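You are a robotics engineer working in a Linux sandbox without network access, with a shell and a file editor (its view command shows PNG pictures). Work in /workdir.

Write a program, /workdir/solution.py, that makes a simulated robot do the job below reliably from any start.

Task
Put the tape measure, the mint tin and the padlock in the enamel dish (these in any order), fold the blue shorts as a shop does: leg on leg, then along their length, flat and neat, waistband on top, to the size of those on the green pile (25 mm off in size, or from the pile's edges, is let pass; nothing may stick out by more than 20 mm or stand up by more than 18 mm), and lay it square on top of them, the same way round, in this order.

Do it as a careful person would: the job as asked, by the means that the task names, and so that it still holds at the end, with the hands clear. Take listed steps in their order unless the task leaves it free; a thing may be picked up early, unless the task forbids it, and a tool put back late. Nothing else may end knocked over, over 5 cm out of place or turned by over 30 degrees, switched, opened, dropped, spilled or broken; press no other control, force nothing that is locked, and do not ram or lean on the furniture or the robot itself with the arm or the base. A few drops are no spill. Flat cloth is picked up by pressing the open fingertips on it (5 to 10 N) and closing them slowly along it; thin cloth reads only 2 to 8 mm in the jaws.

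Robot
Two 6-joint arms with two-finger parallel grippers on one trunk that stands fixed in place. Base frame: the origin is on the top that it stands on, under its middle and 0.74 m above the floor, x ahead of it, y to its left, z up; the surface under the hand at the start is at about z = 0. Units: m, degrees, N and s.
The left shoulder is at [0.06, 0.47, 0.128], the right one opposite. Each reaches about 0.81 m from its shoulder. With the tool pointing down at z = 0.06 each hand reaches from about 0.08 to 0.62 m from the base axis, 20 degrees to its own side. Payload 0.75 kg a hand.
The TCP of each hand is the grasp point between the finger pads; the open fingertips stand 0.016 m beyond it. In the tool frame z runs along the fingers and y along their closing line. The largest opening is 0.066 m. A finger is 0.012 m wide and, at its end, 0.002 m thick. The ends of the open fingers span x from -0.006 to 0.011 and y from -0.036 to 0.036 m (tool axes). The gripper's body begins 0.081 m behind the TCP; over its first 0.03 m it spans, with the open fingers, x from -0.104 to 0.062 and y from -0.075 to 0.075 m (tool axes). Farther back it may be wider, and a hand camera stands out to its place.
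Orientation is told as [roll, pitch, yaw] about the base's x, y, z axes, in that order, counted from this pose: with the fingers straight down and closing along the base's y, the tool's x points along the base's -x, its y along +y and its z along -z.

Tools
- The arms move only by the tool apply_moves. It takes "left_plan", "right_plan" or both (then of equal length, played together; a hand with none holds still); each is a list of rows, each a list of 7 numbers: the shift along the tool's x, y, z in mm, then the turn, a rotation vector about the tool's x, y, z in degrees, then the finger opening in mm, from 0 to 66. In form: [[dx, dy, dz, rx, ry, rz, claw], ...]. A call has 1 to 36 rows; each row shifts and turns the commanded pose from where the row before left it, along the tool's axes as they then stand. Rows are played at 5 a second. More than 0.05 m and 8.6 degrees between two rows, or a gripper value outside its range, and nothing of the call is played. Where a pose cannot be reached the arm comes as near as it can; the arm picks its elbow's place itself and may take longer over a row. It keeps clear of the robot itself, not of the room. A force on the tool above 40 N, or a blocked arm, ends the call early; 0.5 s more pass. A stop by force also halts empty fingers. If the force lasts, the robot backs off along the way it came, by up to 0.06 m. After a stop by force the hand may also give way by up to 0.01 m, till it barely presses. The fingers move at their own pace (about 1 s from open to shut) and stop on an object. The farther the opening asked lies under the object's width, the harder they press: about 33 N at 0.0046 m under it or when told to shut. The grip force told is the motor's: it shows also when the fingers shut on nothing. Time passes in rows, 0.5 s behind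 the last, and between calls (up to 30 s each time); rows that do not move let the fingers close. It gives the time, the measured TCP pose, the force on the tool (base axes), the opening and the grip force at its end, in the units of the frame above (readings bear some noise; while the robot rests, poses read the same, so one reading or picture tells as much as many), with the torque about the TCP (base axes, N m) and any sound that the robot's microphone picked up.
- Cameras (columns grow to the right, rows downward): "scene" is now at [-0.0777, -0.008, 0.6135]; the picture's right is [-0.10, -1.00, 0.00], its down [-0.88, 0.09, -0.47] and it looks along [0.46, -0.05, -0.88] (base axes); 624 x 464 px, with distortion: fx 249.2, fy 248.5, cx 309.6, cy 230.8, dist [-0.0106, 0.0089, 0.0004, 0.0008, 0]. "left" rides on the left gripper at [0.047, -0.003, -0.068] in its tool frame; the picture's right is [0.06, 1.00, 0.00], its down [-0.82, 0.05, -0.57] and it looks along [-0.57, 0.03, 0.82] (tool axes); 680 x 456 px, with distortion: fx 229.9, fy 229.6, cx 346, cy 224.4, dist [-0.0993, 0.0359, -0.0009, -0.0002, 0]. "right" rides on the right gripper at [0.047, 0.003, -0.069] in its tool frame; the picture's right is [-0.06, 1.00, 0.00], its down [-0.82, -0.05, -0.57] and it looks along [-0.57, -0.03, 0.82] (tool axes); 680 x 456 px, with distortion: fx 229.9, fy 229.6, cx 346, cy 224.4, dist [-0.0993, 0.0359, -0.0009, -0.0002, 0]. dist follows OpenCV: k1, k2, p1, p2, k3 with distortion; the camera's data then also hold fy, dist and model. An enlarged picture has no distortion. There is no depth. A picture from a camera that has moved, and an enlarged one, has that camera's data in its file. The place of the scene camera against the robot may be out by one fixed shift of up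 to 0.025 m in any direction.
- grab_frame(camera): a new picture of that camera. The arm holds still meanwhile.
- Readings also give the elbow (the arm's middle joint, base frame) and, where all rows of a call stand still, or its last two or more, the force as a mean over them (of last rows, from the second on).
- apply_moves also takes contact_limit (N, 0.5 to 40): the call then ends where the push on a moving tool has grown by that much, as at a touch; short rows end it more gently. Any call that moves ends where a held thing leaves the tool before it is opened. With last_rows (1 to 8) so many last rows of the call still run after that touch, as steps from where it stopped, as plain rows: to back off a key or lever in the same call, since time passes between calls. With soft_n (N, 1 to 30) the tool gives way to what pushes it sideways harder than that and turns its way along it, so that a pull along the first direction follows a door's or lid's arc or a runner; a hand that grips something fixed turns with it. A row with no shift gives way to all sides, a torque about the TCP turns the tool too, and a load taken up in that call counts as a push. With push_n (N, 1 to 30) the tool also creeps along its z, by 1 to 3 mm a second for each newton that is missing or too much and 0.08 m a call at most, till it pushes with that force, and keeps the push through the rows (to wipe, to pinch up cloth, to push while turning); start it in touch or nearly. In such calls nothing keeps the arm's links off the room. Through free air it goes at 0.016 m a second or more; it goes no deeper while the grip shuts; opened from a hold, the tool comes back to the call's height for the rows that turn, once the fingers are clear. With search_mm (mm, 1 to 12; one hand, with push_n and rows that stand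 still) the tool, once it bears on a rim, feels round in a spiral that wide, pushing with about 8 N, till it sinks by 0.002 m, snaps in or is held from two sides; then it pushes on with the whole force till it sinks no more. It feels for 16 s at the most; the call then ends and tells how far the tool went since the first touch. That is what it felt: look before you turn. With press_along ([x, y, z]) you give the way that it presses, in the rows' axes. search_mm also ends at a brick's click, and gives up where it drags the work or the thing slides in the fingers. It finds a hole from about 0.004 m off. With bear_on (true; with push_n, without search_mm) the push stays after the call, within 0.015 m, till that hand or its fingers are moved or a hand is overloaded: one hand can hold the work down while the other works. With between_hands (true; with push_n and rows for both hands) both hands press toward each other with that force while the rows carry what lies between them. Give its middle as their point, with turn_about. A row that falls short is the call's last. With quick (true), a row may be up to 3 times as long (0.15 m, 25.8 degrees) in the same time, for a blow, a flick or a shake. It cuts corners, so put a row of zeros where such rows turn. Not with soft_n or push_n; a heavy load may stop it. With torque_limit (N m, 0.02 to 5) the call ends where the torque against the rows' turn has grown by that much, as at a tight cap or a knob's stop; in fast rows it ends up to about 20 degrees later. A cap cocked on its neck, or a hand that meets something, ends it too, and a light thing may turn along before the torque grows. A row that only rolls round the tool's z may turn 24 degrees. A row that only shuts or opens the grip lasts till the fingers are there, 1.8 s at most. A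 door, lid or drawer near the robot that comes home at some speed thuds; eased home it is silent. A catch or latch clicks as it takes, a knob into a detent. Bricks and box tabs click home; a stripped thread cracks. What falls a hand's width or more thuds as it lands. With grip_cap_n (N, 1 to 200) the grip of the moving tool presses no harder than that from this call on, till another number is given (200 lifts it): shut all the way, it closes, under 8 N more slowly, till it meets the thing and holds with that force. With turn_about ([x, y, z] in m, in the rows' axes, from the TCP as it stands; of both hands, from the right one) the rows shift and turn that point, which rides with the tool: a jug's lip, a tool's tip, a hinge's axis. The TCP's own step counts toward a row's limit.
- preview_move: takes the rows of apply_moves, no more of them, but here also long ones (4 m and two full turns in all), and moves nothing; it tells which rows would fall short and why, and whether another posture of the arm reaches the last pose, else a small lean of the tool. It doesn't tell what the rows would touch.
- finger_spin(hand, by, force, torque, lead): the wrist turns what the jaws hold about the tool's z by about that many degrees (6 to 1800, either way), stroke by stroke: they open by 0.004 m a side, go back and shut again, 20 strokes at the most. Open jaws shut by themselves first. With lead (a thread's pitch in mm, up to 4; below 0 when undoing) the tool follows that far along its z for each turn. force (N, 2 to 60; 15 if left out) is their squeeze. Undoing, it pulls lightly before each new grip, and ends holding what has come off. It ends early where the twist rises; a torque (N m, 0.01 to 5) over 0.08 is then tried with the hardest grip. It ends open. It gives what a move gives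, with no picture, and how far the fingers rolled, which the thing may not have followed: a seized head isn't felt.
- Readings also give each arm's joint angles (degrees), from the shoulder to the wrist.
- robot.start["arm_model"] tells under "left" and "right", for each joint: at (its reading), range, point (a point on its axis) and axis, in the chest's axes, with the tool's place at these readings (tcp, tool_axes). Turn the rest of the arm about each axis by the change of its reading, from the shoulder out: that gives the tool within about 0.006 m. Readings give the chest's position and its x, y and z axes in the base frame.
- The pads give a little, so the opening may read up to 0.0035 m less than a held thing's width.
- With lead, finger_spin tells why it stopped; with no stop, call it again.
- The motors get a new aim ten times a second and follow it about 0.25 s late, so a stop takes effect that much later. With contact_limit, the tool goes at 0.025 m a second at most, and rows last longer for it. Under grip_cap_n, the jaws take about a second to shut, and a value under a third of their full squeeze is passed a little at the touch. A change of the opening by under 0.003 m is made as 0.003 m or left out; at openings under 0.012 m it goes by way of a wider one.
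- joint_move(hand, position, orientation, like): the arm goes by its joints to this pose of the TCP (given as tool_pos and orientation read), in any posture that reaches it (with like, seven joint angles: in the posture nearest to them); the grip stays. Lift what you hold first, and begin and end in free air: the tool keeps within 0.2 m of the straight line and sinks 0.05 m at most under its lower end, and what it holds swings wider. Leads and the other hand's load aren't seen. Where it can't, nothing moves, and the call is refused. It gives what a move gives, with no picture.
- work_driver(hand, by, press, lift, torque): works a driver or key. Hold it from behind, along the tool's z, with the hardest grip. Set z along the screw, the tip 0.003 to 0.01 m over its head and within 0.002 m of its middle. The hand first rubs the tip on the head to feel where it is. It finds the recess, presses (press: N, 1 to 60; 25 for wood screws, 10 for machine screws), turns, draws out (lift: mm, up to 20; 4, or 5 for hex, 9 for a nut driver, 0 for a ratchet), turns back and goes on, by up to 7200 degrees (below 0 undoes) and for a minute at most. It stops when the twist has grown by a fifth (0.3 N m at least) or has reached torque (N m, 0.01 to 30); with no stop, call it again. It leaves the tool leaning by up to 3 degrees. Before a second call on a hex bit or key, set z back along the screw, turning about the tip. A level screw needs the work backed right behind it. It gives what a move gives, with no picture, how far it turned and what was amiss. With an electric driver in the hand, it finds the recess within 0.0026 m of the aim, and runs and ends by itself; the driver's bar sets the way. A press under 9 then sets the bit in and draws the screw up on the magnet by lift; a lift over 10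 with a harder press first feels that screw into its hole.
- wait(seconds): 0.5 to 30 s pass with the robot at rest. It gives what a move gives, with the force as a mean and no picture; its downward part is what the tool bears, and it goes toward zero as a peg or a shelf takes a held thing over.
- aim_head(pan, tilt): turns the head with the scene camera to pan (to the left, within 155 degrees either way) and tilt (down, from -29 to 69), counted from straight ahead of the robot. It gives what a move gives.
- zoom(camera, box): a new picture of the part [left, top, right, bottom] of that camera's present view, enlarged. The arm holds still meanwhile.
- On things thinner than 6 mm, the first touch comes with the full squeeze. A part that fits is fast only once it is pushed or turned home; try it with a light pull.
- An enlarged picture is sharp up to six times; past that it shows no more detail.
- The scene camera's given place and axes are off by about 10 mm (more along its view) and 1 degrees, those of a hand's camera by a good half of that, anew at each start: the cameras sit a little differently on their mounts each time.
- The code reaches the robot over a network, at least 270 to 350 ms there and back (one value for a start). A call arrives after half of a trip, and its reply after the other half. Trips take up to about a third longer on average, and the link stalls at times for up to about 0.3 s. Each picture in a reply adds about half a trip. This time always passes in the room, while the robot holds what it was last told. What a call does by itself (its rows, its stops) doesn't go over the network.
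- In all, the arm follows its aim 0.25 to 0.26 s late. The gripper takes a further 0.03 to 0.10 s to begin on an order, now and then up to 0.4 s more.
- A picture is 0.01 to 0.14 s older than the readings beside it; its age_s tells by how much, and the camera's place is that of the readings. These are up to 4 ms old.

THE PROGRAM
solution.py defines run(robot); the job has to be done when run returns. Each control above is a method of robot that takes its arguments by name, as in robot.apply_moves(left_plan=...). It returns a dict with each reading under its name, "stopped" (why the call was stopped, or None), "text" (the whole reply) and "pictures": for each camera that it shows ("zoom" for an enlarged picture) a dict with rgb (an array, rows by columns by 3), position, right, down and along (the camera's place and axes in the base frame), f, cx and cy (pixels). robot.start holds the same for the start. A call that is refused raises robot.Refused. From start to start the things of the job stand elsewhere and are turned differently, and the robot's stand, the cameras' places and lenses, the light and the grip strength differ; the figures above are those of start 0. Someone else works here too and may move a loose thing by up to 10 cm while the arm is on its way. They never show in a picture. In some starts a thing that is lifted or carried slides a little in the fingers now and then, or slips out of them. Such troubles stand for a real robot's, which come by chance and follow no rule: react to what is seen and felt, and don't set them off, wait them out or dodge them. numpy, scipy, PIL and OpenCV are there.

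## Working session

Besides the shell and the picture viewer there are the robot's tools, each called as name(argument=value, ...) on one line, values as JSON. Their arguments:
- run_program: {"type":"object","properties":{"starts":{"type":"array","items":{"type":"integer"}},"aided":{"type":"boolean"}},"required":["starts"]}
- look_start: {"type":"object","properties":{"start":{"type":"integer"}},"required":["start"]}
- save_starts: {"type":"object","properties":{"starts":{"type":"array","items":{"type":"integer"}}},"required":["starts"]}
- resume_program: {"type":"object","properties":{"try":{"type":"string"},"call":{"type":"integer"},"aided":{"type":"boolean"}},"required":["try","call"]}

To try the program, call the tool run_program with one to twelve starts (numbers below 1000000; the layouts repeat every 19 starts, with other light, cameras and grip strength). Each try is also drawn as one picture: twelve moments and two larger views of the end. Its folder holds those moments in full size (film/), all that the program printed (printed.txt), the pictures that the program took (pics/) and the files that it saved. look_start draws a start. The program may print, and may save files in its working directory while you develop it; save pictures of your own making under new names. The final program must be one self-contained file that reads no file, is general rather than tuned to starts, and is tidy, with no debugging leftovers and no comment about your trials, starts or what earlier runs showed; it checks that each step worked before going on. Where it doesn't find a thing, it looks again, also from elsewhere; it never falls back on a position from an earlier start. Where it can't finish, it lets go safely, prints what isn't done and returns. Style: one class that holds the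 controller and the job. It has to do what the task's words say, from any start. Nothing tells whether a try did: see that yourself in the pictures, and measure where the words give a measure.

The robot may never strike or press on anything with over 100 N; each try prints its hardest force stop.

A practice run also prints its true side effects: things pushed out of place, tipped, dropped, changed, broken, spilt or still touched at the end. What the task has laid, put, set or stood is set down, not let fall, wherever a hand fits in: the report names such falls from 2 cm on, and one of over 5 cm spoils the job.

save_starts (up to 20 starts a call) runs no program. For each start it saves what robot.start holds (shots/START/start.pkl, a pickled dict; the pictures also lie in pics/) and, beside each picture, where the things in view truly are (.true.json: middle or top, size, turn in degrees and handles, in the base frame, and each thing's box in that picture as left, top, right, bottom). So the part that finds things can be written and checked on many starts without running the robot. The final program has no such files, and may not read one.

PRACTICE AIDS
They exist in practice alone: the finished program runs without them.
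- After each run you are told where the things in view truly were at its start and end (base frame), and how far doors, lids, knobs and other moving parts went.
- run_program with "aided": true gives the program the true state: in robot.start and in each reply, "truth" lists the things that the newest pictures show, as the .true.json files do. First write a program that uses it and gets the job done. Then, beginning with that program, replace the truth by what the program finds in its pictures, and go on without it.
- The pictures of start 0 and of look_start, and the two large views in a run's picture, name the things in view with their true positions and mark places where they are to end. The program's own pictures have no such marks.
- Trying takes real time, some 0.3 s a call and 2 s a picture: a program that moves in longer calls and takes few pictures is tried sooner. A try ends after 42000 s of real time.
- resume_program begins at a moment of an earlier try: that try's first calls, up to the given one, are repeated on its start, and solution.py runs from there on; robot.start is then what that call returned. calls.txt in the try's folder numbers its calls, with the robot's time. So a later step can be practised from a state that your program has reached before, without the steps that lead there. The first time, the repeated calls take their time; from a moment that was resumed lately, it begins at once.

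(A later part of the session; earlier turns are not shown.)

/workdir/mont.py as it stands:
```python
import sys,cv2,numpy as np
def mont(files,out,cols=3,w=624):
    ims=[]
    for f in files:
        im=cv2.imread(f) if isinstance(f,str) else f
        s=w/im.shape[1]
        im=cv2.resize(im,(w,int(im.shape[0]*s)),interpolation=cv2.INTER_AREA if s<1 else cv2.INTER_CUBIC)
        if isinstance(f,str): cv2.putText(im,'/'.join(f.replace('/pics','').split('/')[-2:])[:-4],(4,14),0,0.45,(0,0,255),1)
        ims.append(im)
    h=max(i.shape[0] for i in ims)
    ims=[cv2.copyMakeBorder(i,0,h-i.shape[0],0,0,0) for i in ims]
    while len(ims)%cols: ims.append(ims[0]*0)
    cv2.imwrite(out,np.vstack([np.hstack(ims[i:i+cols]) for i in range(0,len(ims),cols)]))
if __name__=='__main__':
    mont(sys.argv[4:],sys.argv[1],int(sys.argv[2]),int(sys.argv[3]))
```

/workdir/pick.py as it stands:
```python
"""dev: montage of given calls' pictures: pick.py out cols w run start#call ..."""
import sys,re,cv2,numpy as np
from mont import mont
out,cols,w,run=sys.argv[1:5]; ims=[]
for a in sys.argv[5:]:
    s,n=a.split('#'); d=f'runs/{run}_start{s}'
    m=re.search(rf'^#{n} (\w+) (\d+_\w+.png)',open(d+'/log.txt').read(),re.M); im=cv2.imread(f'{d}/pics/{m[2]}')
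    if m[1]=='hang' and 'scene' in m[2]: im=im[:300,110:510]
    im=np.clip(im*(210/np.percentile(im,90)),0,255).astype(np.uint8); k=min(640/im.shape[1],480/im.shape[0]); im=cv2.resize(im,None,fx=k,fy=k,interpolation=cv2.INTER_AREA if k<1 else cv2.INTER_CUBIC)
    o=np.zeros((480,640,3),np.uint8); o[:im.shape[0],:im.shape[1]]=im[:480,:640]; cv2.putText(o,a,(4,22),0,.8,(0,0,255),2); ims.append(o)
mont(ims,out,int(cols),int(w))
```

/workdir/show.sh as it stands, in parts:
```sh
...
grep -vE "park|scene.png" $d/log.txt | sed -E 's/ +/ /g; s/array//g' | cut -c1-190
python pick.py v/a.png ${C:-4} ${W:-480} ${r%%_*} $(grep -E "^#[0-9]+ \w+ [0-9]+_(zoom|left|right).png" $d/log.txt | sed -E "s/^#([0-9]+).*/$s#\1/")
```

run_program(starts=[76,77,78,79,80,82,83,84,86,88,90,91], aided=true)

```text
start 76: the program ran to its end; ended at 472 s after 257 calls; force stops 0; side effects: none; picture: runs/033_start76/film.png
truly, at the start (base frame, m): tape measure middle [0.599, -0.27, 0.01], turned 73.0 degrees; pocket dish top [0.31, -0.36, 0.004], turned 90.0 degrees; mint tin middle [0.535, -0.19, 0.009], turned -136.0 degrees; padlock middle [0.454, -0.405, 0.008], turned -123.0 degrees; blue shorts middle [0.348, 0.095, 0.029], its own corners (two of the hem, then the upper outer ends) [[0.425, 0.04, 0.008], [0.425, 0.157, 0.001], [0.272, 0.11, 0.002], [0.384, 0.003, 0.005]], the middle of its top edge [0.278, 0.004, 0.002], 20% lying open; folded green shorts middle [0.416, 0.495, 0.024], turned 107.0 degrees; folded green shorts middle [0.422, 0.498, 0.008], turned 105.0 degrees; enamel dish middle [0.31, -0.36, 0.013], turned 90.0 degrees
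truly, at the end (base frame, m): tape measure middle [0.281, -0.339, 0.014], turned -178.0 degrees; pocket dish top [0.311, -0.36, 0.004], turned 90.0 degrees; mint tin middle [0.353, -0.365, 0.013], turned -88.0 degrees; padlock middle [0.282, -0.387, 0.012], turned 92.0 degrees; blue shorts middle [0.393, 0.461, 0.043], its own corners (two of the hem, then the upper outer ends) [[0.308, 0.596, 0.033], [0.283, 0.6, 0.036], [0.239, 0.451, 0.047], [0.238, 0.461, 0.054]], the middle of its top edge [0.291, 0.292, 0.039], 30% lying open; folded green shorts middle [0.375, 0.486, 0.024], turned 108.0 degrees; folded green shorts middle [0.384, 0.483, 0.008], turned 106.0 degrees; enamel dish middle [0.311, -0.36, 0.013], turned 90.0 degrees; clay flower pot middle [-0.11, 0.62, 0.05], turned 90.0 degrees
STOP landed

start 77: the program ran to its end; ended at 371 s after 198 calls; force stops 0; side effects: none; picture: runs/033_start77/film.png
truly, at the start (base frame, m): tape measure middle [0.492, -0.327, 0.01], turned -167.0 degrees; pocket dish top [0.327, -0.295, 0.004], turned -171.0 degrees; mint tin middle [0.533, -0.205, 0.009], turned 61.0 degrees; padlock middle [0.35, -0.138, 0.008], turned -84.0 degrees; blue shorts middle [0.358, 0.049, 0.029], its own corners (two of the hem, then the upper outer ends) [[0.432, -0.01, 0.008], [0.439, 0.107, 0.001], [0.283, 0.068, 0.002], [0.389, -0.045, 0.005]], the middle of its top edge [0.283, -0.038, 0.002], 20% lying open; enamel dish middle [0.327, -0.295, 0.013], turned -171.0 degrees
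truly, at the end (base frame, m): tape measure middle [0.344, -0.262, 0.014], turned -173.0 degrees; pocket dish top [0.326, -0.297, 0.004], turned -172.0 degrees; mint tin middle [0.333, -0.337, 0.013], turned 5.0 degrees; padlock middle [0.298, -0.267, 0.012], turned 4.0 degrees; blue shorts middle [0.306, 0.011, 0.008], its own corners (two of the hem, then the upper outer ends) [[0.199, -0.23, 0.008], [0.119, 0.318, 0.011], [0.531, 0.173, 0.011], [0.488, -0.189, 0.009]], the middle of its top edge [0.516, -0.004, 0.003], 68% lying open; folded green shorts middle [0.325, 0.451, 0.024], turned 96.0 degrees; folded green shorts middle [0.328, 0.456, 0.008], turned 95.0 degrees; enamel dish middle [0.326, -0.297, 0.013], turned -172.0 degrees
Looking at the shorts again: the left half does not lie as expected.
STOP time

start 78: the program ran to its end; ended at 292 s after 152 calls; force stops 0; side effects: none; picture: runs/033_start78/film.png
truly, at the start (base frame, m): tape measure middle [0.42, -0.392, 0.01], turned 71.0 degrees; pocket dish top [0.26, -0.31, 0.004], turned 90.0 degrees; mint tin middle [0.351, -0.167, 0.009], turned -123.0 degrees; padlock middle [0.514, -0.423, 0.008], turned -154.0 degrees; blue shorts middle [0.354, 0.136, 0.029], its own corners (two of the hem, then the upper outer ends) [[0.384, 0.046, 0.008], [0.453, 0.141, 0.001], [0.301, 0.192, 0.002], [0.329, 0.041, 0.005]], the middle of its top edge [0.243, 0.104, 0.002], 20% lying open; folded green shorts middle [0.366, 0.449, 0.024], turned 101.0 degrees; folded green shorts middle [0.369, 0.456, 0.008], turned 99.0 degrees; enamel dish middle [0.26, -0.31, 0.013], turned 90.0 degrees
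truly, at the end (base frame, m): tape measure middle [0.24, -0.28, 0.014], turned -179.0 degrees; pocket dish top [0.262, -0.31, 0.004], turned 90.0 degrees; mint tin middle [0.307, -0.316, 0.013], turned -84.0 degrees; padlock middle [0.228, -0.341, 0.012], turned 98.0 degrees; blue shorts middle [0.264, 0.011, 0.009], its own corners (two of the hem, then the upper outer ends) [[0.239, -0.145, 0.001], [0.314, -0.218, 0.001], [0.467, 0.142, 0.023], [0.161, 0.307, 0.009]], the middle of its top edge [0.335, 0.217, 0.002], 65% lying open; folded green shorts middle [0.354, 0.458, 0.024], turned 101.0 degrees; folded green shorts middle [0.357, 0.459, 0.008], turned 100.0 degrees; enamel dish middle [0.262, -0.31, 0.013], turned 90.0 degrees
Looking at the shorts again: the left half does not lie as expected.
STOP time

start 79: the program ran to its end; ended at 370 s after 201 calls; force stops 0; side effects: none; picture: runs/033_start79/film.png
truly, at the start (base frame, m): tape measure middle [0.331, -0.19, 0.01], turned 76.0 degrees; pocket dish top [0.26, -0.31, 0.004], turned 90.0 degrees; mint tin middle [0.512, -0.233, 0.009], turned -101.0 degrees; padlock middle [0.427, -0.399, 0.008], turned 100.0 degrees; blue shorts middle [0.367, 0.13, 0.029], its own corners (two of the hem, then the upper outer ends) [[0.441, 0.072, 0.008], [0.447, 0.189, 0.001], [0.292, 0.148, 0.002], [0.399, 0.037, 0.005]], the middle of its top edge [0.293, 0.042, 0.002], 20% lying open; enamel dish middle [0.26, -0.31, 0.013], turned 90.0 degrees
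truly, at the end (base frame, m): tape measure middle [0.234, -0.282, 0.014], turned 88.0 degrees; pocket dish top [0.261, -0.311, 0.004], turned 90.0 degrees; mint tin middle [0.298, -0.309, 0.013], turned -94.0 degrees; padlock middle [0.232, -0.337, 0.012], turned 88.0 degrees; blue shorts middle [0.36, 0.507, 0.042], its own corners (two of the hem, then the upper outer ends) [[0.263, 0.637, 0.034], [0.267, 0.645, 0.045], [0.197, 0.538, 0.047], [0.21, 0.52, 0.062]], the middle of its top edge [0.231, 0.364, 0.034], 30% lying open; folded green shorts middle [0.34, 0.538, 0.024], turned 98.0 degrees; folded green shorts middle [0.342, 0.539, 0.008], turned 96.0 degrees; enamel dish middle [0.261, -0.311, 0.013], turned 90.0 degrees
STOP landed

start 80: the program ran to its end; ended at 308 s after 171 calls; force stops 0; side effects: none; picture: runs/033_start80/film.png
truly, at the start (base frame, m): tape measure middle [0.58, -0.204, 0.01], turned -61.0 degrees; pocket dish top [0.31, -0.31, 0.004], turned 90.0 degrees; mint tin middle [0.331, -0.151, 0.009], turned -139.0 degrees; padlock middle [0.42, -0.421, 0.008], turned 83.0 degrees; blue shorts middle [0.412, 0.06, 0.029], its own corners (two of the hem, then the upper outer ends) [[0.494, 0.012, 0.008], [0.483, 0.129, 0.001], [0.335, 0.066, 0.002], [0.457, -0.028, 0.005]], the middle of its top edge [0.351, -0.038, 0.002], 20% lying open; enamel dish middle [0.31, -0.31, 0.013], turned 90.0 degrees
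truly, at the end (base frame, m): tape measure middle [0.281, -0.295, 0.014], turned -3.0 degrees; pocket dish top [0.31, -0.312, 0.004], turned 90.0 degrees; mint tin middle [0.352, -0.314, 0.013], turned -93.0 degrees; padlock middle [0.276, -0.338, 0.012], turned 88.0 degrees; blue shorts middle [0.243, -0.029, 0.015], its own corners (two of the hem, then the upper outer ends) [[0.323, -0.073, 0.001], [0.12, 0.317, 0.022], [0.276, -0.105, 0.051], [0.254, -0.246, 0.024]], the middle of its top edge [0.157, -0.23, 0.016], 49% lying open; folded green shorts middle [0.392, 0.548, 0.024], turned 80.0 degrees; folded green shorts middle [0.397, 0.548, 0.008], turned 77.0 degrees; enamel dish middle [0.31, -0.312, 0.013], turned 90.0 degrees; clay flower pot middle [-0.11, 0.67, 0.05], turned 90.0 degrees
STOP time

start 82: the program ran to its end; ended at 307 s after 161 calls; force stops 0; side effects: none; picture: runs/033_start82/film.png
truly, at the start (base frame, m): tape measure middle [0.448, -0.416, 0.01], turned 154.0 degrees; pocket dish top [0.31, -0.36, 0.004], turned 90.0 degrees; mint tin middle [0.556, -0.415, 0.009], turned 147.0 degrees; padlock middle [0.522, -0.324, 0.008], turned 76.0 degrees; blue shorts middle [0.378, 0.015, 0.029], its own corners (two of the hem, then the upper outer ends) [[0.411, -0.075, 0.008], [0.477, 0.022, 0.001], [0.324, 0.069, 0.002], [0.357, -0.082, 0.005]], the middle of its top edge [0.269, -0.022, 0.002], 20% lying open; folded green shorts middle [0.372, 0.485, 0.024], turned 97.0 degrees; folded green shorts middle [0.377, 0.495, 0.008], turned 94.0 degrees; enamel dish middle [0.31, -0.36, 0.013], turned 90.0 degrees
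truly, at the end (base frame, m): tape measure middle [0.283, -0.338, 0.014], turned -92.0 degrees; pocket dish top [0.31, -0.361, 0.004], turned 90.0 degrees; mint tin middle [0.352, -0.363, 0.013], turned -94.0 degrees; padlock middle [0.28, -0.385, 0.012], turned 86.0 degrees; blue shorts middle [0.234, -0.006, 0.015], its own corners (two of the hem, then the upper outer ends) [[0.125, -0.065, 0.001], [0.175, 0.306, 0.013], [0.447, 0.029, 0.001], [0.234, -0.088, 0.014]], the middle of its top edge [0.355, -0.047, 0.002], 43% lying open; folded green shorts middle [0.367, 0.496, 0.024], turned 94.0 degrees; folded green shorts middle [0.374, 0.493, 0.008], turned 94.0 degrees; enamel dish middle [0.31, -0.361, 0.013], turned 90.0 degrees
Looking at the shorts again: the cloth slipped.
STOP time

start 83: the program ran to its end; ended at 344 s after 174 calls; force stops 0; side effects: none; picture: runs/033_start83/film.png
truly, at the start (base frame, m): tape measure middle [0.567, -0.36, 0.01], turned -29.0 degrees; pocket dish top [0.38, -0.334, 0.004], turned -29.0 degrees; mint tin middle [0.529, -0.228, 0.009], turned 160.0 degrees; padlock middle [0.607, -0.278, 0.008], turned -13.0 degrees; blue shorts middle [0.337, 0.067, 0.029], its own corners (two of the hem, then the upper outer ends) [[0.395, -0.009, 0.008], [0.429, 0.102, 0.001], [0.269, 0.102, 0.002], [0.344, -0.032, 0.005]], the middle of its top edge [0.243, 0.0, 0.002], 20% lying open; enamel dish middle [0.38, -0.334, 0.013], turned -29.0 degrees; folded green shorts middle [0.347, 0.385, 0.024], turned 97.0 degrees; folded green shorts middle [0.352, 0.394, 0.008], turned 94.0 degrees
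truly, at the end (base frame, m): tape measure middle [0.354, -0.35, 0.014], turned -26.0 degrees; pocket dish top [0.386, -0.332, 0.004], turned -29.0 degrees; mint tin middle [0.408, -0.299, 0.013], turned 154.0 degrees; padlock middle [0.397, -0.367, 0.012], turned 151.0 degrees; blue shorts middle [0.273, 0.051, 0.012], its own corners (two of the hem, then the upper outer ends) [[0.49, 0.152, 0.004], [0.242, -0.028, 0.036], [0.441, 0.115, 0.011], [0.218, 0.212, 0.012]], the middle of its top edge [0.27, 0.21, 0.005], 38% lying open; enamel dish middle [0.386, -0.332, 0.013], turned -29.0 degrees; folded green shorts middle [0.341, 0.383, 0.024], turned 95.0 degrees; clay flower pot middle [-0.11, 0.62, 0.05], turned 90.0 degrees; folded green shorts middle [0.347, 0.388, 0.008], turned 94.0 degrees
Looking at the shorts again: the left half does not lie as expected.
STOP time

start 84: the program ran to its end; ended at 325 s after 169 calls; force stops 0; side effects: none; picture: runs/033_start84/film.png
truly, at the start (base frame, m): tape measure middle [0.462, -0.456, 0.01], turned 122.0 degrees; pocket dish top [0.26, -0.31, 0.004], turned 90.0 degrees; mint tin middle [0.538, -0.289, 0.009], turned -50.0 degrees; padlock middle [0.52, -0.205, 0.008], turned 82.0 degrees; blue shorts middle [0.299, 0.111, 0.029], its own corners (two of the hem, then the upper outer ends) [[0.356, 0.034, 0.008], [0.392, 0.145, 0.001], [0.232, 0.147, 0.002], [0.305, 0.012, 0.005]], the middle of its top edge [0.204, 0.045, 0.002], 20% lying open; folded green shorts middle [0.354, 0.567, 0.024], turned 84.0 degrees; folded green shorts middle [0.362, 0.572, 0.008], turned 81.0 degrees; enamel dish middle [0.26, -0.31, 0.013], turned 90.0 degrees
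truly, at the end (base frame, m): tape measure middle [0.235, -0.295, 0.014], turned 177.0 degrees; pocket dish top [0.262, -0.314, 0.004], turned 90.0 degrees; mint tin middle [0.305, -0.318, 0.013], turned 88.0 degrees; padlock middle [0.234, -0.344, 0.012], turned 90.0 degrees; blue shorts middle [0.387, -0.044, 0.007], its own corners (two of the hem, then the upper outer ends) [[0.622, 0.107, 0.014], [0.613, 0.12, 0.008], [0.159, -0.015, 0.005], [0.156, -0.002, 0.026]], the middle of its top edge [0.145, -0.162, 0.003], 47% lying open; folded green shorts middle [0.361, 0.568, 0.024], turned 81.0 degrees; folded green shorts middle [0.363, 0.562, 0.008], turned 79.0 degrees; enamel dish middle [0.262, -0.314, 0.013], turned 90.0 degrees
Not done: the shorts folded and on the pile (the pile could not be slid within reach).

start 86: the program ran to its end; ended at 484 s after 243 calls; force stops 0; side effects: none; picture: runs/033_start86/film.png
truly, at the start (base frame, m): tape measure middle [0.528, -0.382, 0.01], turned 67.0 degrees; pocket dish top [0.392, -0.389, 0.004], turned 81.0 degrees; mint tin middle [0.421, -0.15, 0.009], turned -42.0 degrees; padlock middle [0.548, -0.252, 0.008], turned 18.0 degrees; blue shorts middle [0.404, 0.053, 0.029], its own corners (two of the hem, then the upper outer ends) [[0.456, -0.026, 0.008], [0.499, 0.083, 0.001], [0.339, 0.094, 0.002], [0.405, -0.046, 0.005]], the middle of its top edge [0.306, -0.007, 0.002], 20% lying open; folded green shorts middle [0.362, 0.445, 0.024], turned 70.0 degrees; folded green shorts middle [0.361, 0.442, 0.008], turned 68.0 degrees; enamel dish middle [0.392, -0.389, 0.013], turned 81.0 degrees
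truly, at the end (base frame, m): tape measure middle [0.367, -0.359, 0.014], turned 171.0 degrees; pocket dish top [0.393, -0.389, 0.004], turned 81.0 degrees; mint tin middle [0.436, -0.394, 0.013], turned 83.0 degrees; padlock middle [0.364, -0.411, 0.012], turned 83.0 degrees; blue shorts middle [0.379, 0.416, 0.045], its own corners (two of the hem, then the upper outer ends) [[0.397, 0.612, 0.038], [0.392, 0.57, 0.033], [0.26, 0.491, 0.067], [0.32, 0.48, 0.038]], the middle of its top edge [0.197, 0.391, 0.055], 32% lying open; enamel dish middle [0.393, -0.389, 0.013], turned 81.0 degrees; folded green shorts middle [0.371, 0.437, 0.024], turned 70.0 degrees; folded green shorts middle [0.369, 0.431, 0.008], turned 69.0 degrees; clay flower pot middle [-0.11, 0.62, 0.05], turned 90.0 degrees
Looking at the shorts again: the left half does not lie as expected.
STOP landed

start 88: the program ran to its end; ended at 317 s after 162 calls; force stops 0; side effects: none; picture: runs/033_start88/film.png
truly, at the start (base frame, m): tape measure middle [0.527, -0.387, 0.01], turned 129.0 degrees; pocket dish top [0.334, -0.347, 0.004], turned -180.0 degrees; mint tin middle [0.544, -0.277, 0.009], turned 85.0 degrees; padlock middle [0.386, -0.177, 0.008], turned 41.0 degrees; blue shorts middle [0.279, 0.11, 0.029], its own corners (two of the hem, then the upper outer ends) [[0.351, 0.048, 0.008], [0.362, 0.165, 0.001], [0.205, 0.131, 0.002], [0.307, 0.015, 0.005]], the middle of its top edge [0.201, 0.025, 0.002], 20% lying open; enamel dish middle [0.334, -0.347, 0.013], turned -180.0 degrees
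truly, at the end (base frame, m): tape measure middle [0.36, -0.314, 0.014], turned 91.0 degrees; pocket dish top [0.334, -0.347, 0.004], turned -180.0 degrees; mint tin middle [0.332, -0.389, 0.013], turned 1.0 degrees; padlock middle [0.31, -0.319, 0.012], turned 0.0 degrees; blue shorts middle [0.264, 0.104, 0.012], its own corners (two of the hem, then the upper outer ends) [[0.216, 0.213, 0.001], [0.171, -0.196, 0.024], [0.45, -0.012, 0.003], [0.474, 0.259, 0.012]], the middle of its top edge [0.438, 0.085, 0.006], 57% lying open; folded green shorts middle [0.336, 0.48, 0.024], turned 110.0 degrees; folded green shorts middle [0.349, 0.472, 0.008], turned 109.0 degrees; enamel dish middle [0.334, -0.347, 0.013], turned -180.0 degrees
Looking at the shorts again: the cloth slipped.
STOP time

start 90: the program ran to its end; ended at 312 s after 167 calls; force stops 0; side effects: none; picture: runs/033_start90/film.png
truly, at the start (base frame, m): tape measure middle [0.496, -0.394, 0.01], turned 89.0 degrees; pocket dish top [0.26, -0.31, 0.004], turned 90.0 degrees; mint tin middle [0.413, -0.193, 0.009], turned 94.0 degrees; padlock middle [0.419, -0.362, 0.008], turned 104.0 degrees; blue shorts middle [0.225, 0.079, 0.029], its own corners (two of the hem, then the upper outer ends) [[0.305, 0.028, 0.008], [0.298, 0.145, 0.001], [0.148, 0.088, 0.002], [0.267, -0.011, 0.005]], the middle of its top edge [0.16, -0.017, 0.002], 20% lying open; folded green shorts middle [0.36, 0.544, 0.024], turned 92.0 degrees; folded green shorts middle [0.366, 0.557, 0.008], turned 90.0 degrees; enamel dish middle [0.26, -0.31, 0.013], turned 90.0 degrees
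truly, at the end (base frame, m): tape measure middle [0.235, -0.295, 0.014], turned -180.0 degrees; pocket dish top [0.26, -0.313, 0.004], turned 90.0 degrees; mint tin middle [0.303, -0.31, 0.013], turned 91.0 degrees; padlock middle [0.232, -0.342, 0.012], turned 91.0 degrees; blue shorts middle [0.25, 0.096, 0.016], its own corners (two of the hem, then the upper outer ends) [[0.406, 0.098, 0.002], [0.198, -0.211, 0.014], [0.353, 0.194, 0.032], [0.26, 0.257, 0.044]], the middle of its top edge [0.415, 0.182, 0.017], 45% lying open; folded green shorts middle [0.355, 0.545, 0.024], turned 90.0 degrees; folded green shorts middle [0.362, 0.549, 0.008], turned 89.0 degrees; enamel dish middle [0.26, -0.313, 0.013], turned 90.0 degrees
Looking at the shorts again: the left half does not lie as expected.
STOP time

start 91: the program ran to its end; ended at 302 s after 159 calls; force stops 0; side effects: none; picture: runs/033_start91/film.png
truly, at the start (base frame, m): tape measure middle [0.462, -0.444, 0.01], turned -65.0 degrees; pocket dish top [0.31, -0.31, 0.004], turned 90.0 degrees; mint tin middle [0.593, -0.2, 0.009], turned 30.0 degrees; padlock middle [0.44, -0.085, 0.008], turned -83.0 degrees; blue shorts middle [0.324, 0.136, 0.029], its own corners (two of the hem, then the upper outer ends) [[0.406, 0.088, 0.008], [0.395, 0.205, 0.001], [0.247, 0.142, 0.002], [0.369, 0.048, 0.005]], the middle of its top edge [0.263, 0.038, 0.002], 20% lying open; enamel dish middle [0.31, -0.31, 0.013], turned 90.0 degrees; folded green shorts middle [0.334, 0.439, 0.024], turned 102.0 degrees; folded green shorts middle [0.336, 0.445, 0.008], turned 99.0 degrees
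truly, at the end (base frame, m): tape measure middle [0.284, -0.285, 0.014], turned -5.0 degrees; pocket dish top [0.309, -0.31, 0.004], turned 90.0 degrees; mint tin middle [0.352, -0.317, 0.013], turned 91.0 degrees; padlock middle [0.284, -0.338, 0.012], turned 92.0 degrees; blue shorts middle [0.416, 0.213, 0.02], its own corners (two of the hem, then the upper outer ends) [[0.447, 0.069, 0.054], [0.614, 0.31, 0.002], [0.48, 0.083, 0.004], [0.488, 0.274, 0.028]], the middle of its top edge [0.473, 0.194, 0.017], 25% lying open; folded green shorts middle [0.324, 0.439, 0.024], turned 101.0 degrees; folded green shorts middle [0.327, 0.44, 0.008], turned 99.0 degrees; enamel dish middle [0.309, -0.31, 0.013], turned 90.0 degrees
Looking at the shorts again: the left half does not lie as expected.
STOP time
```

```bash
cd /workdir && cat > brief.sh <<'E'
for d in runs/$1_*; do echo "== ${d##*start} $(grep variant $d/log.txt) $(grep -oE '^#[0-9]+ [0-9.]+\|[0-9]+' $d/log.txt | tail -1)"; awk '/^#[0-9]+ survey .*zoom/{n=$1} /^  area/{printf "| %s a%s f%s ",n,$2,$4} /^  span/{printf "s%s d%s ",$2,$4} /^  hold/{printf "%s ",$2} /^  setback/{printf "!%s-%s ",$3,$4} /> side_lane/{printf "FOLD1 "} /> slide_pile/{printf "pile%.3f ",$4} /== overhang/{printf "%s",$0}' $d/log.txt | sed 's/0\././g'; echo; done
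E
sh brief.sh 033
```

```text
== 76 variant 0.0 0 #255 468.3|7087
| #115 a.22 f.256 s.210 d.44 any | #128 a.35 f.236 s.301 d.36 legs | #145 a.46 f.221 s.529 d.40 legs | #163 a.66 f.158 s.346 d.47 waist | #186 a.93 f.024 FOLD1 | #200 a.48 f.259 pile.007 | #208 a.48 f.259 == overhang [ .0046 -.0006  .0107 -.0148]!- pile.039 
== 77 variant -0.025 1 #196 367.8|6906
| #80 a.22 f.256 s.211 d.42 any | #92 a.39 f.247 s.548 d.31 legs | #110 a.64 f.164 s.352 d.47 waist | #132 a.96 f.019 FOLD1 !left-half | #145 a.25 f.249 s.324 d.36 any | #158 a.41 f.269 s.551 d.42 any | #174 a.71 f.147 !- pile.035 
== 78 variant 0.02 0 #150 288.8|6193
| #77 a.22 f.232 s.294 d.34 any | #94 a.52 f.190 s.360 d.47 waist | #115 a.93 f.025 FOLD1 !left-half | #128 a.22 f.265 s.487 d.35 any | #143 a.66 f.144 !- pile.014 
== 79 variant 0.0 1 #199 366.9|6760
| #80 a.22 f.255 s.211 d.46 any | #92 a.34 f.233 s.544 d.41 legs | #110 a.66 f.158 s.349 d.47 waist | #133 a.94 f.020 FOLD1 | #147 a.49 f.265 pile.020 | #155 a.49 f.265 == overhang [ .005   .0054  .0091 -.0269]!- pile.016 
== 80 variant -0.025 0 #169 305.1|6211
| #77 a.22 f.253 s.212 d.45 any | #89 a.39 f.244 s.337 d.28 legs | #104 a.44 f.223 s.213 d.47 waist | #119 a.67 f.126 s.368 d.46 legs | #131 a.56 f.168 s.507 d.47 any | #147 a.52 f.168 s.506 d.47 legs | #162 a.51 f.154 !- pile.008 
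== 82 variant 0.02 1 #159 303.6|6379
| #77 a.22 f.229 s.346 d.41 !cloth-slipped | #95 a.25 f.239 s.281 d.47 any | #107 a.51 f.253 s.515 d.38 any | #122 a.45 f.199 s.386 d.47 any | #137 a.49 f.171 s.513 d.39 any | #152 a.44 f.194 !- pile.006 
== 83 variant 0.0 0 #172 340.8|6420
| #77 a.21 f.261 s.238 d.35 any | #89 a.45 f.170 s.337 d.47 waist | #110 a.95 f.026 FOLD1 !left-half | #123 a.25 f.272 s.209 d.33 any | #135 a.42 f.261 s.402 d.40 any | #150 a.41 f.252 s.418 d.37 any | #165 a.42 f.175 !- pile.006 
== 84 variant -0.025 1 #167 322.5|5548
| #83 a.21 f.261 s.499 d.36 any | #100 a.59 f.163 s.328 d.47 waist | #122 a.95 f.021 FOLD1 | #136 a.48 f.256 pile.063 !pile-could pile.006 !pile-could 
== 86 variant 0.02 0 #241 480.6|7927
| #80 a.22 f.253 s.360 d.38 any | #94 a.46 f.204 s.291 d.47 waist | #115 a.93 f.028 FOLD1 !left-half | #129 a.31 f.225 s.201 d.47 legs | #144 a.59 f.146 s.338 d.47 legs | #161 a.69 f.143 s.328 d.47 waist | #186 a.93 f.020 FOLD1 | #200 a.51 f.244 pile.008 | #209 a.51 f.244 == overhang [-.003   .0024  .0043  .0065]!- pile.015 
== 88 variant 0.0 1 #160 313.9|6469
| #77 a.21 f.250 s.217 d.42 any | #89 a.36 f.271 s.315 d.27 legs | #104 a.40 f.228 s.211 d.47 !cloth-slipped | #123 a.30 f.265 s.195 d.47 legs | #137 a.47 f.233 s.447 d.42 legs | #153 a.63 f.147 !- pile.007 
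== 90 variant -0.025 0 #165 309.2|6248
| #77 a.21 f.234 s.498 d.44 any | #92 a.55 f.209 s.552 d.36 legs | #108 a.64 f.161 s.346 d.47 waist | #129 a.94 f.018 FOLD1 !left-half | #144 a.31 f.267 s.365 d.47 any | #158 a.46 f.155 !- pile.008 
== 91 variant 0.02 1 #157 299.2|6518
| #77 a.22 f.236 s.492 d.41 any | #93 a.58 f.157 s.297 d.47 waist | #115 a.96 f.017 FOLD1 !left-half | #128 a.24 f.236 s.316 d.34 any | #144 a.36 f.292 !- pile.010 
```

```bash
cd /workdir && export OMP_NUM_THREADS=1; A=""; for d in runs/033_*; do s=${d##*start}; for n in $(grep -A6 "side_lane" $d/log.txt | grep -E "survey .*zoom" | sed -E 's/^#([0-9]+).*/\1/'); do A="$A $s#$n"; echo "$s $(grep -A1 "^#$n " $d/log.txt | sed -E 's/ +/ /g; s/array//g; s/survey [0-9]+_zoom.png//; s/> seam_ends \[\]//' | tr '\n' ' ' | sed 's/0\././g')"; done; done; python pick.py v/a.png 4 480 033 $A; grep -h side_lane runs/033_*/log.txt | cut -c17-24 | tr '\n' ' '
```

```text
76 #191  ([[.575, -.394, .263], [.611, .088, .004], [.163, -.034, .006], [.129, -.241, .159]], [.133, -.171, .003], .67, .281)   {'left': ([ .1689, -.0146]), 'right': ([.5655, .0974])} 
77 #137  ([[.578, -.355, .268], [.605, .138, .009], [.158, .037, .01], [.127, -.211, .168]], [.13, -.129, .005], .7, .281)   {'left': ([.1689, .0409]), 'right': ([.5632, .1465])} 
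78 #120  ([[.568, -.357, .274], [.59, .11, .009], [.152, -.039, .017], [.136, -.252, .164]], [.137, -.182, .002], .69, .285)   {'left': ([ .1554, -.0228]), 'right': ([.5427, .1163])} 
79 #138  ([[.571, -.365, .267], [.609, .082, .009], [.156, -.01, .014], [.126, -.252, .153]], [.132, -.182, .003], .69, .277)   {'left': ([ .1662, -.0042]), 'right': ([.573 , .0915])} 
83 #115  ([[.584, -.362, .264], [.587, .153, .013], [.151, -.005, .013], [.135, -.24, .144]], [.139, -.159, .002], .72, .273)   {'left': ([.1584, .0055]), 'right': ([.5611, .158 ])} 
84 #127  ([[.567, -.36, .265], [.61, .099, .009], [.157, -.021, .008], [.131, -.251, .148]], [.138, -.164, .002], .7, .277)   {'left': ([ .1655, -.0066]), 'right': ([.5759, .1035])} 
86 #120  ([[.566, -.387, .256], [.606, .126, .005], [.168, -.012, .009], [.139, -.257, .122]], [.148, -.147, .009], .72, .27)   {'left': ([.1703, .0002]), 'right': ([.5588, .1279])} 
86 #191  ([[.604, .104, .014], [.571, -.371, .262], [.136, -.259, .121], [.158, -.012, .015]], [.146, -.192, .012], .69, .289)   {'left': ([ .1709, -.0168]), 'right': ([.5589, .1032])} 
90 #136  ([[.577, -.377, .281], [.626, .111, .008], [.177, .02, .023], [.139, -.263, .121]], [.152, -.16, .008], .71, .284)   {'left': ([.1901, .0207]), 'right': ([.5862, .1167])} 
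91 #120  ([[.567, -.363, .285], [.609, .111, .014], [.17, -.035, .005], [.141, -.265, .135]], [.151, -.184, .005], .71, .297)   {'left': ([ .1718, -.0219]), 'right': ([.5886, .115 ])} 
 -0.19  -0.1499  -0.19  -0.19  -0.1649  -0.19  -0.19  -0.19  -0.19  -0.19 
```

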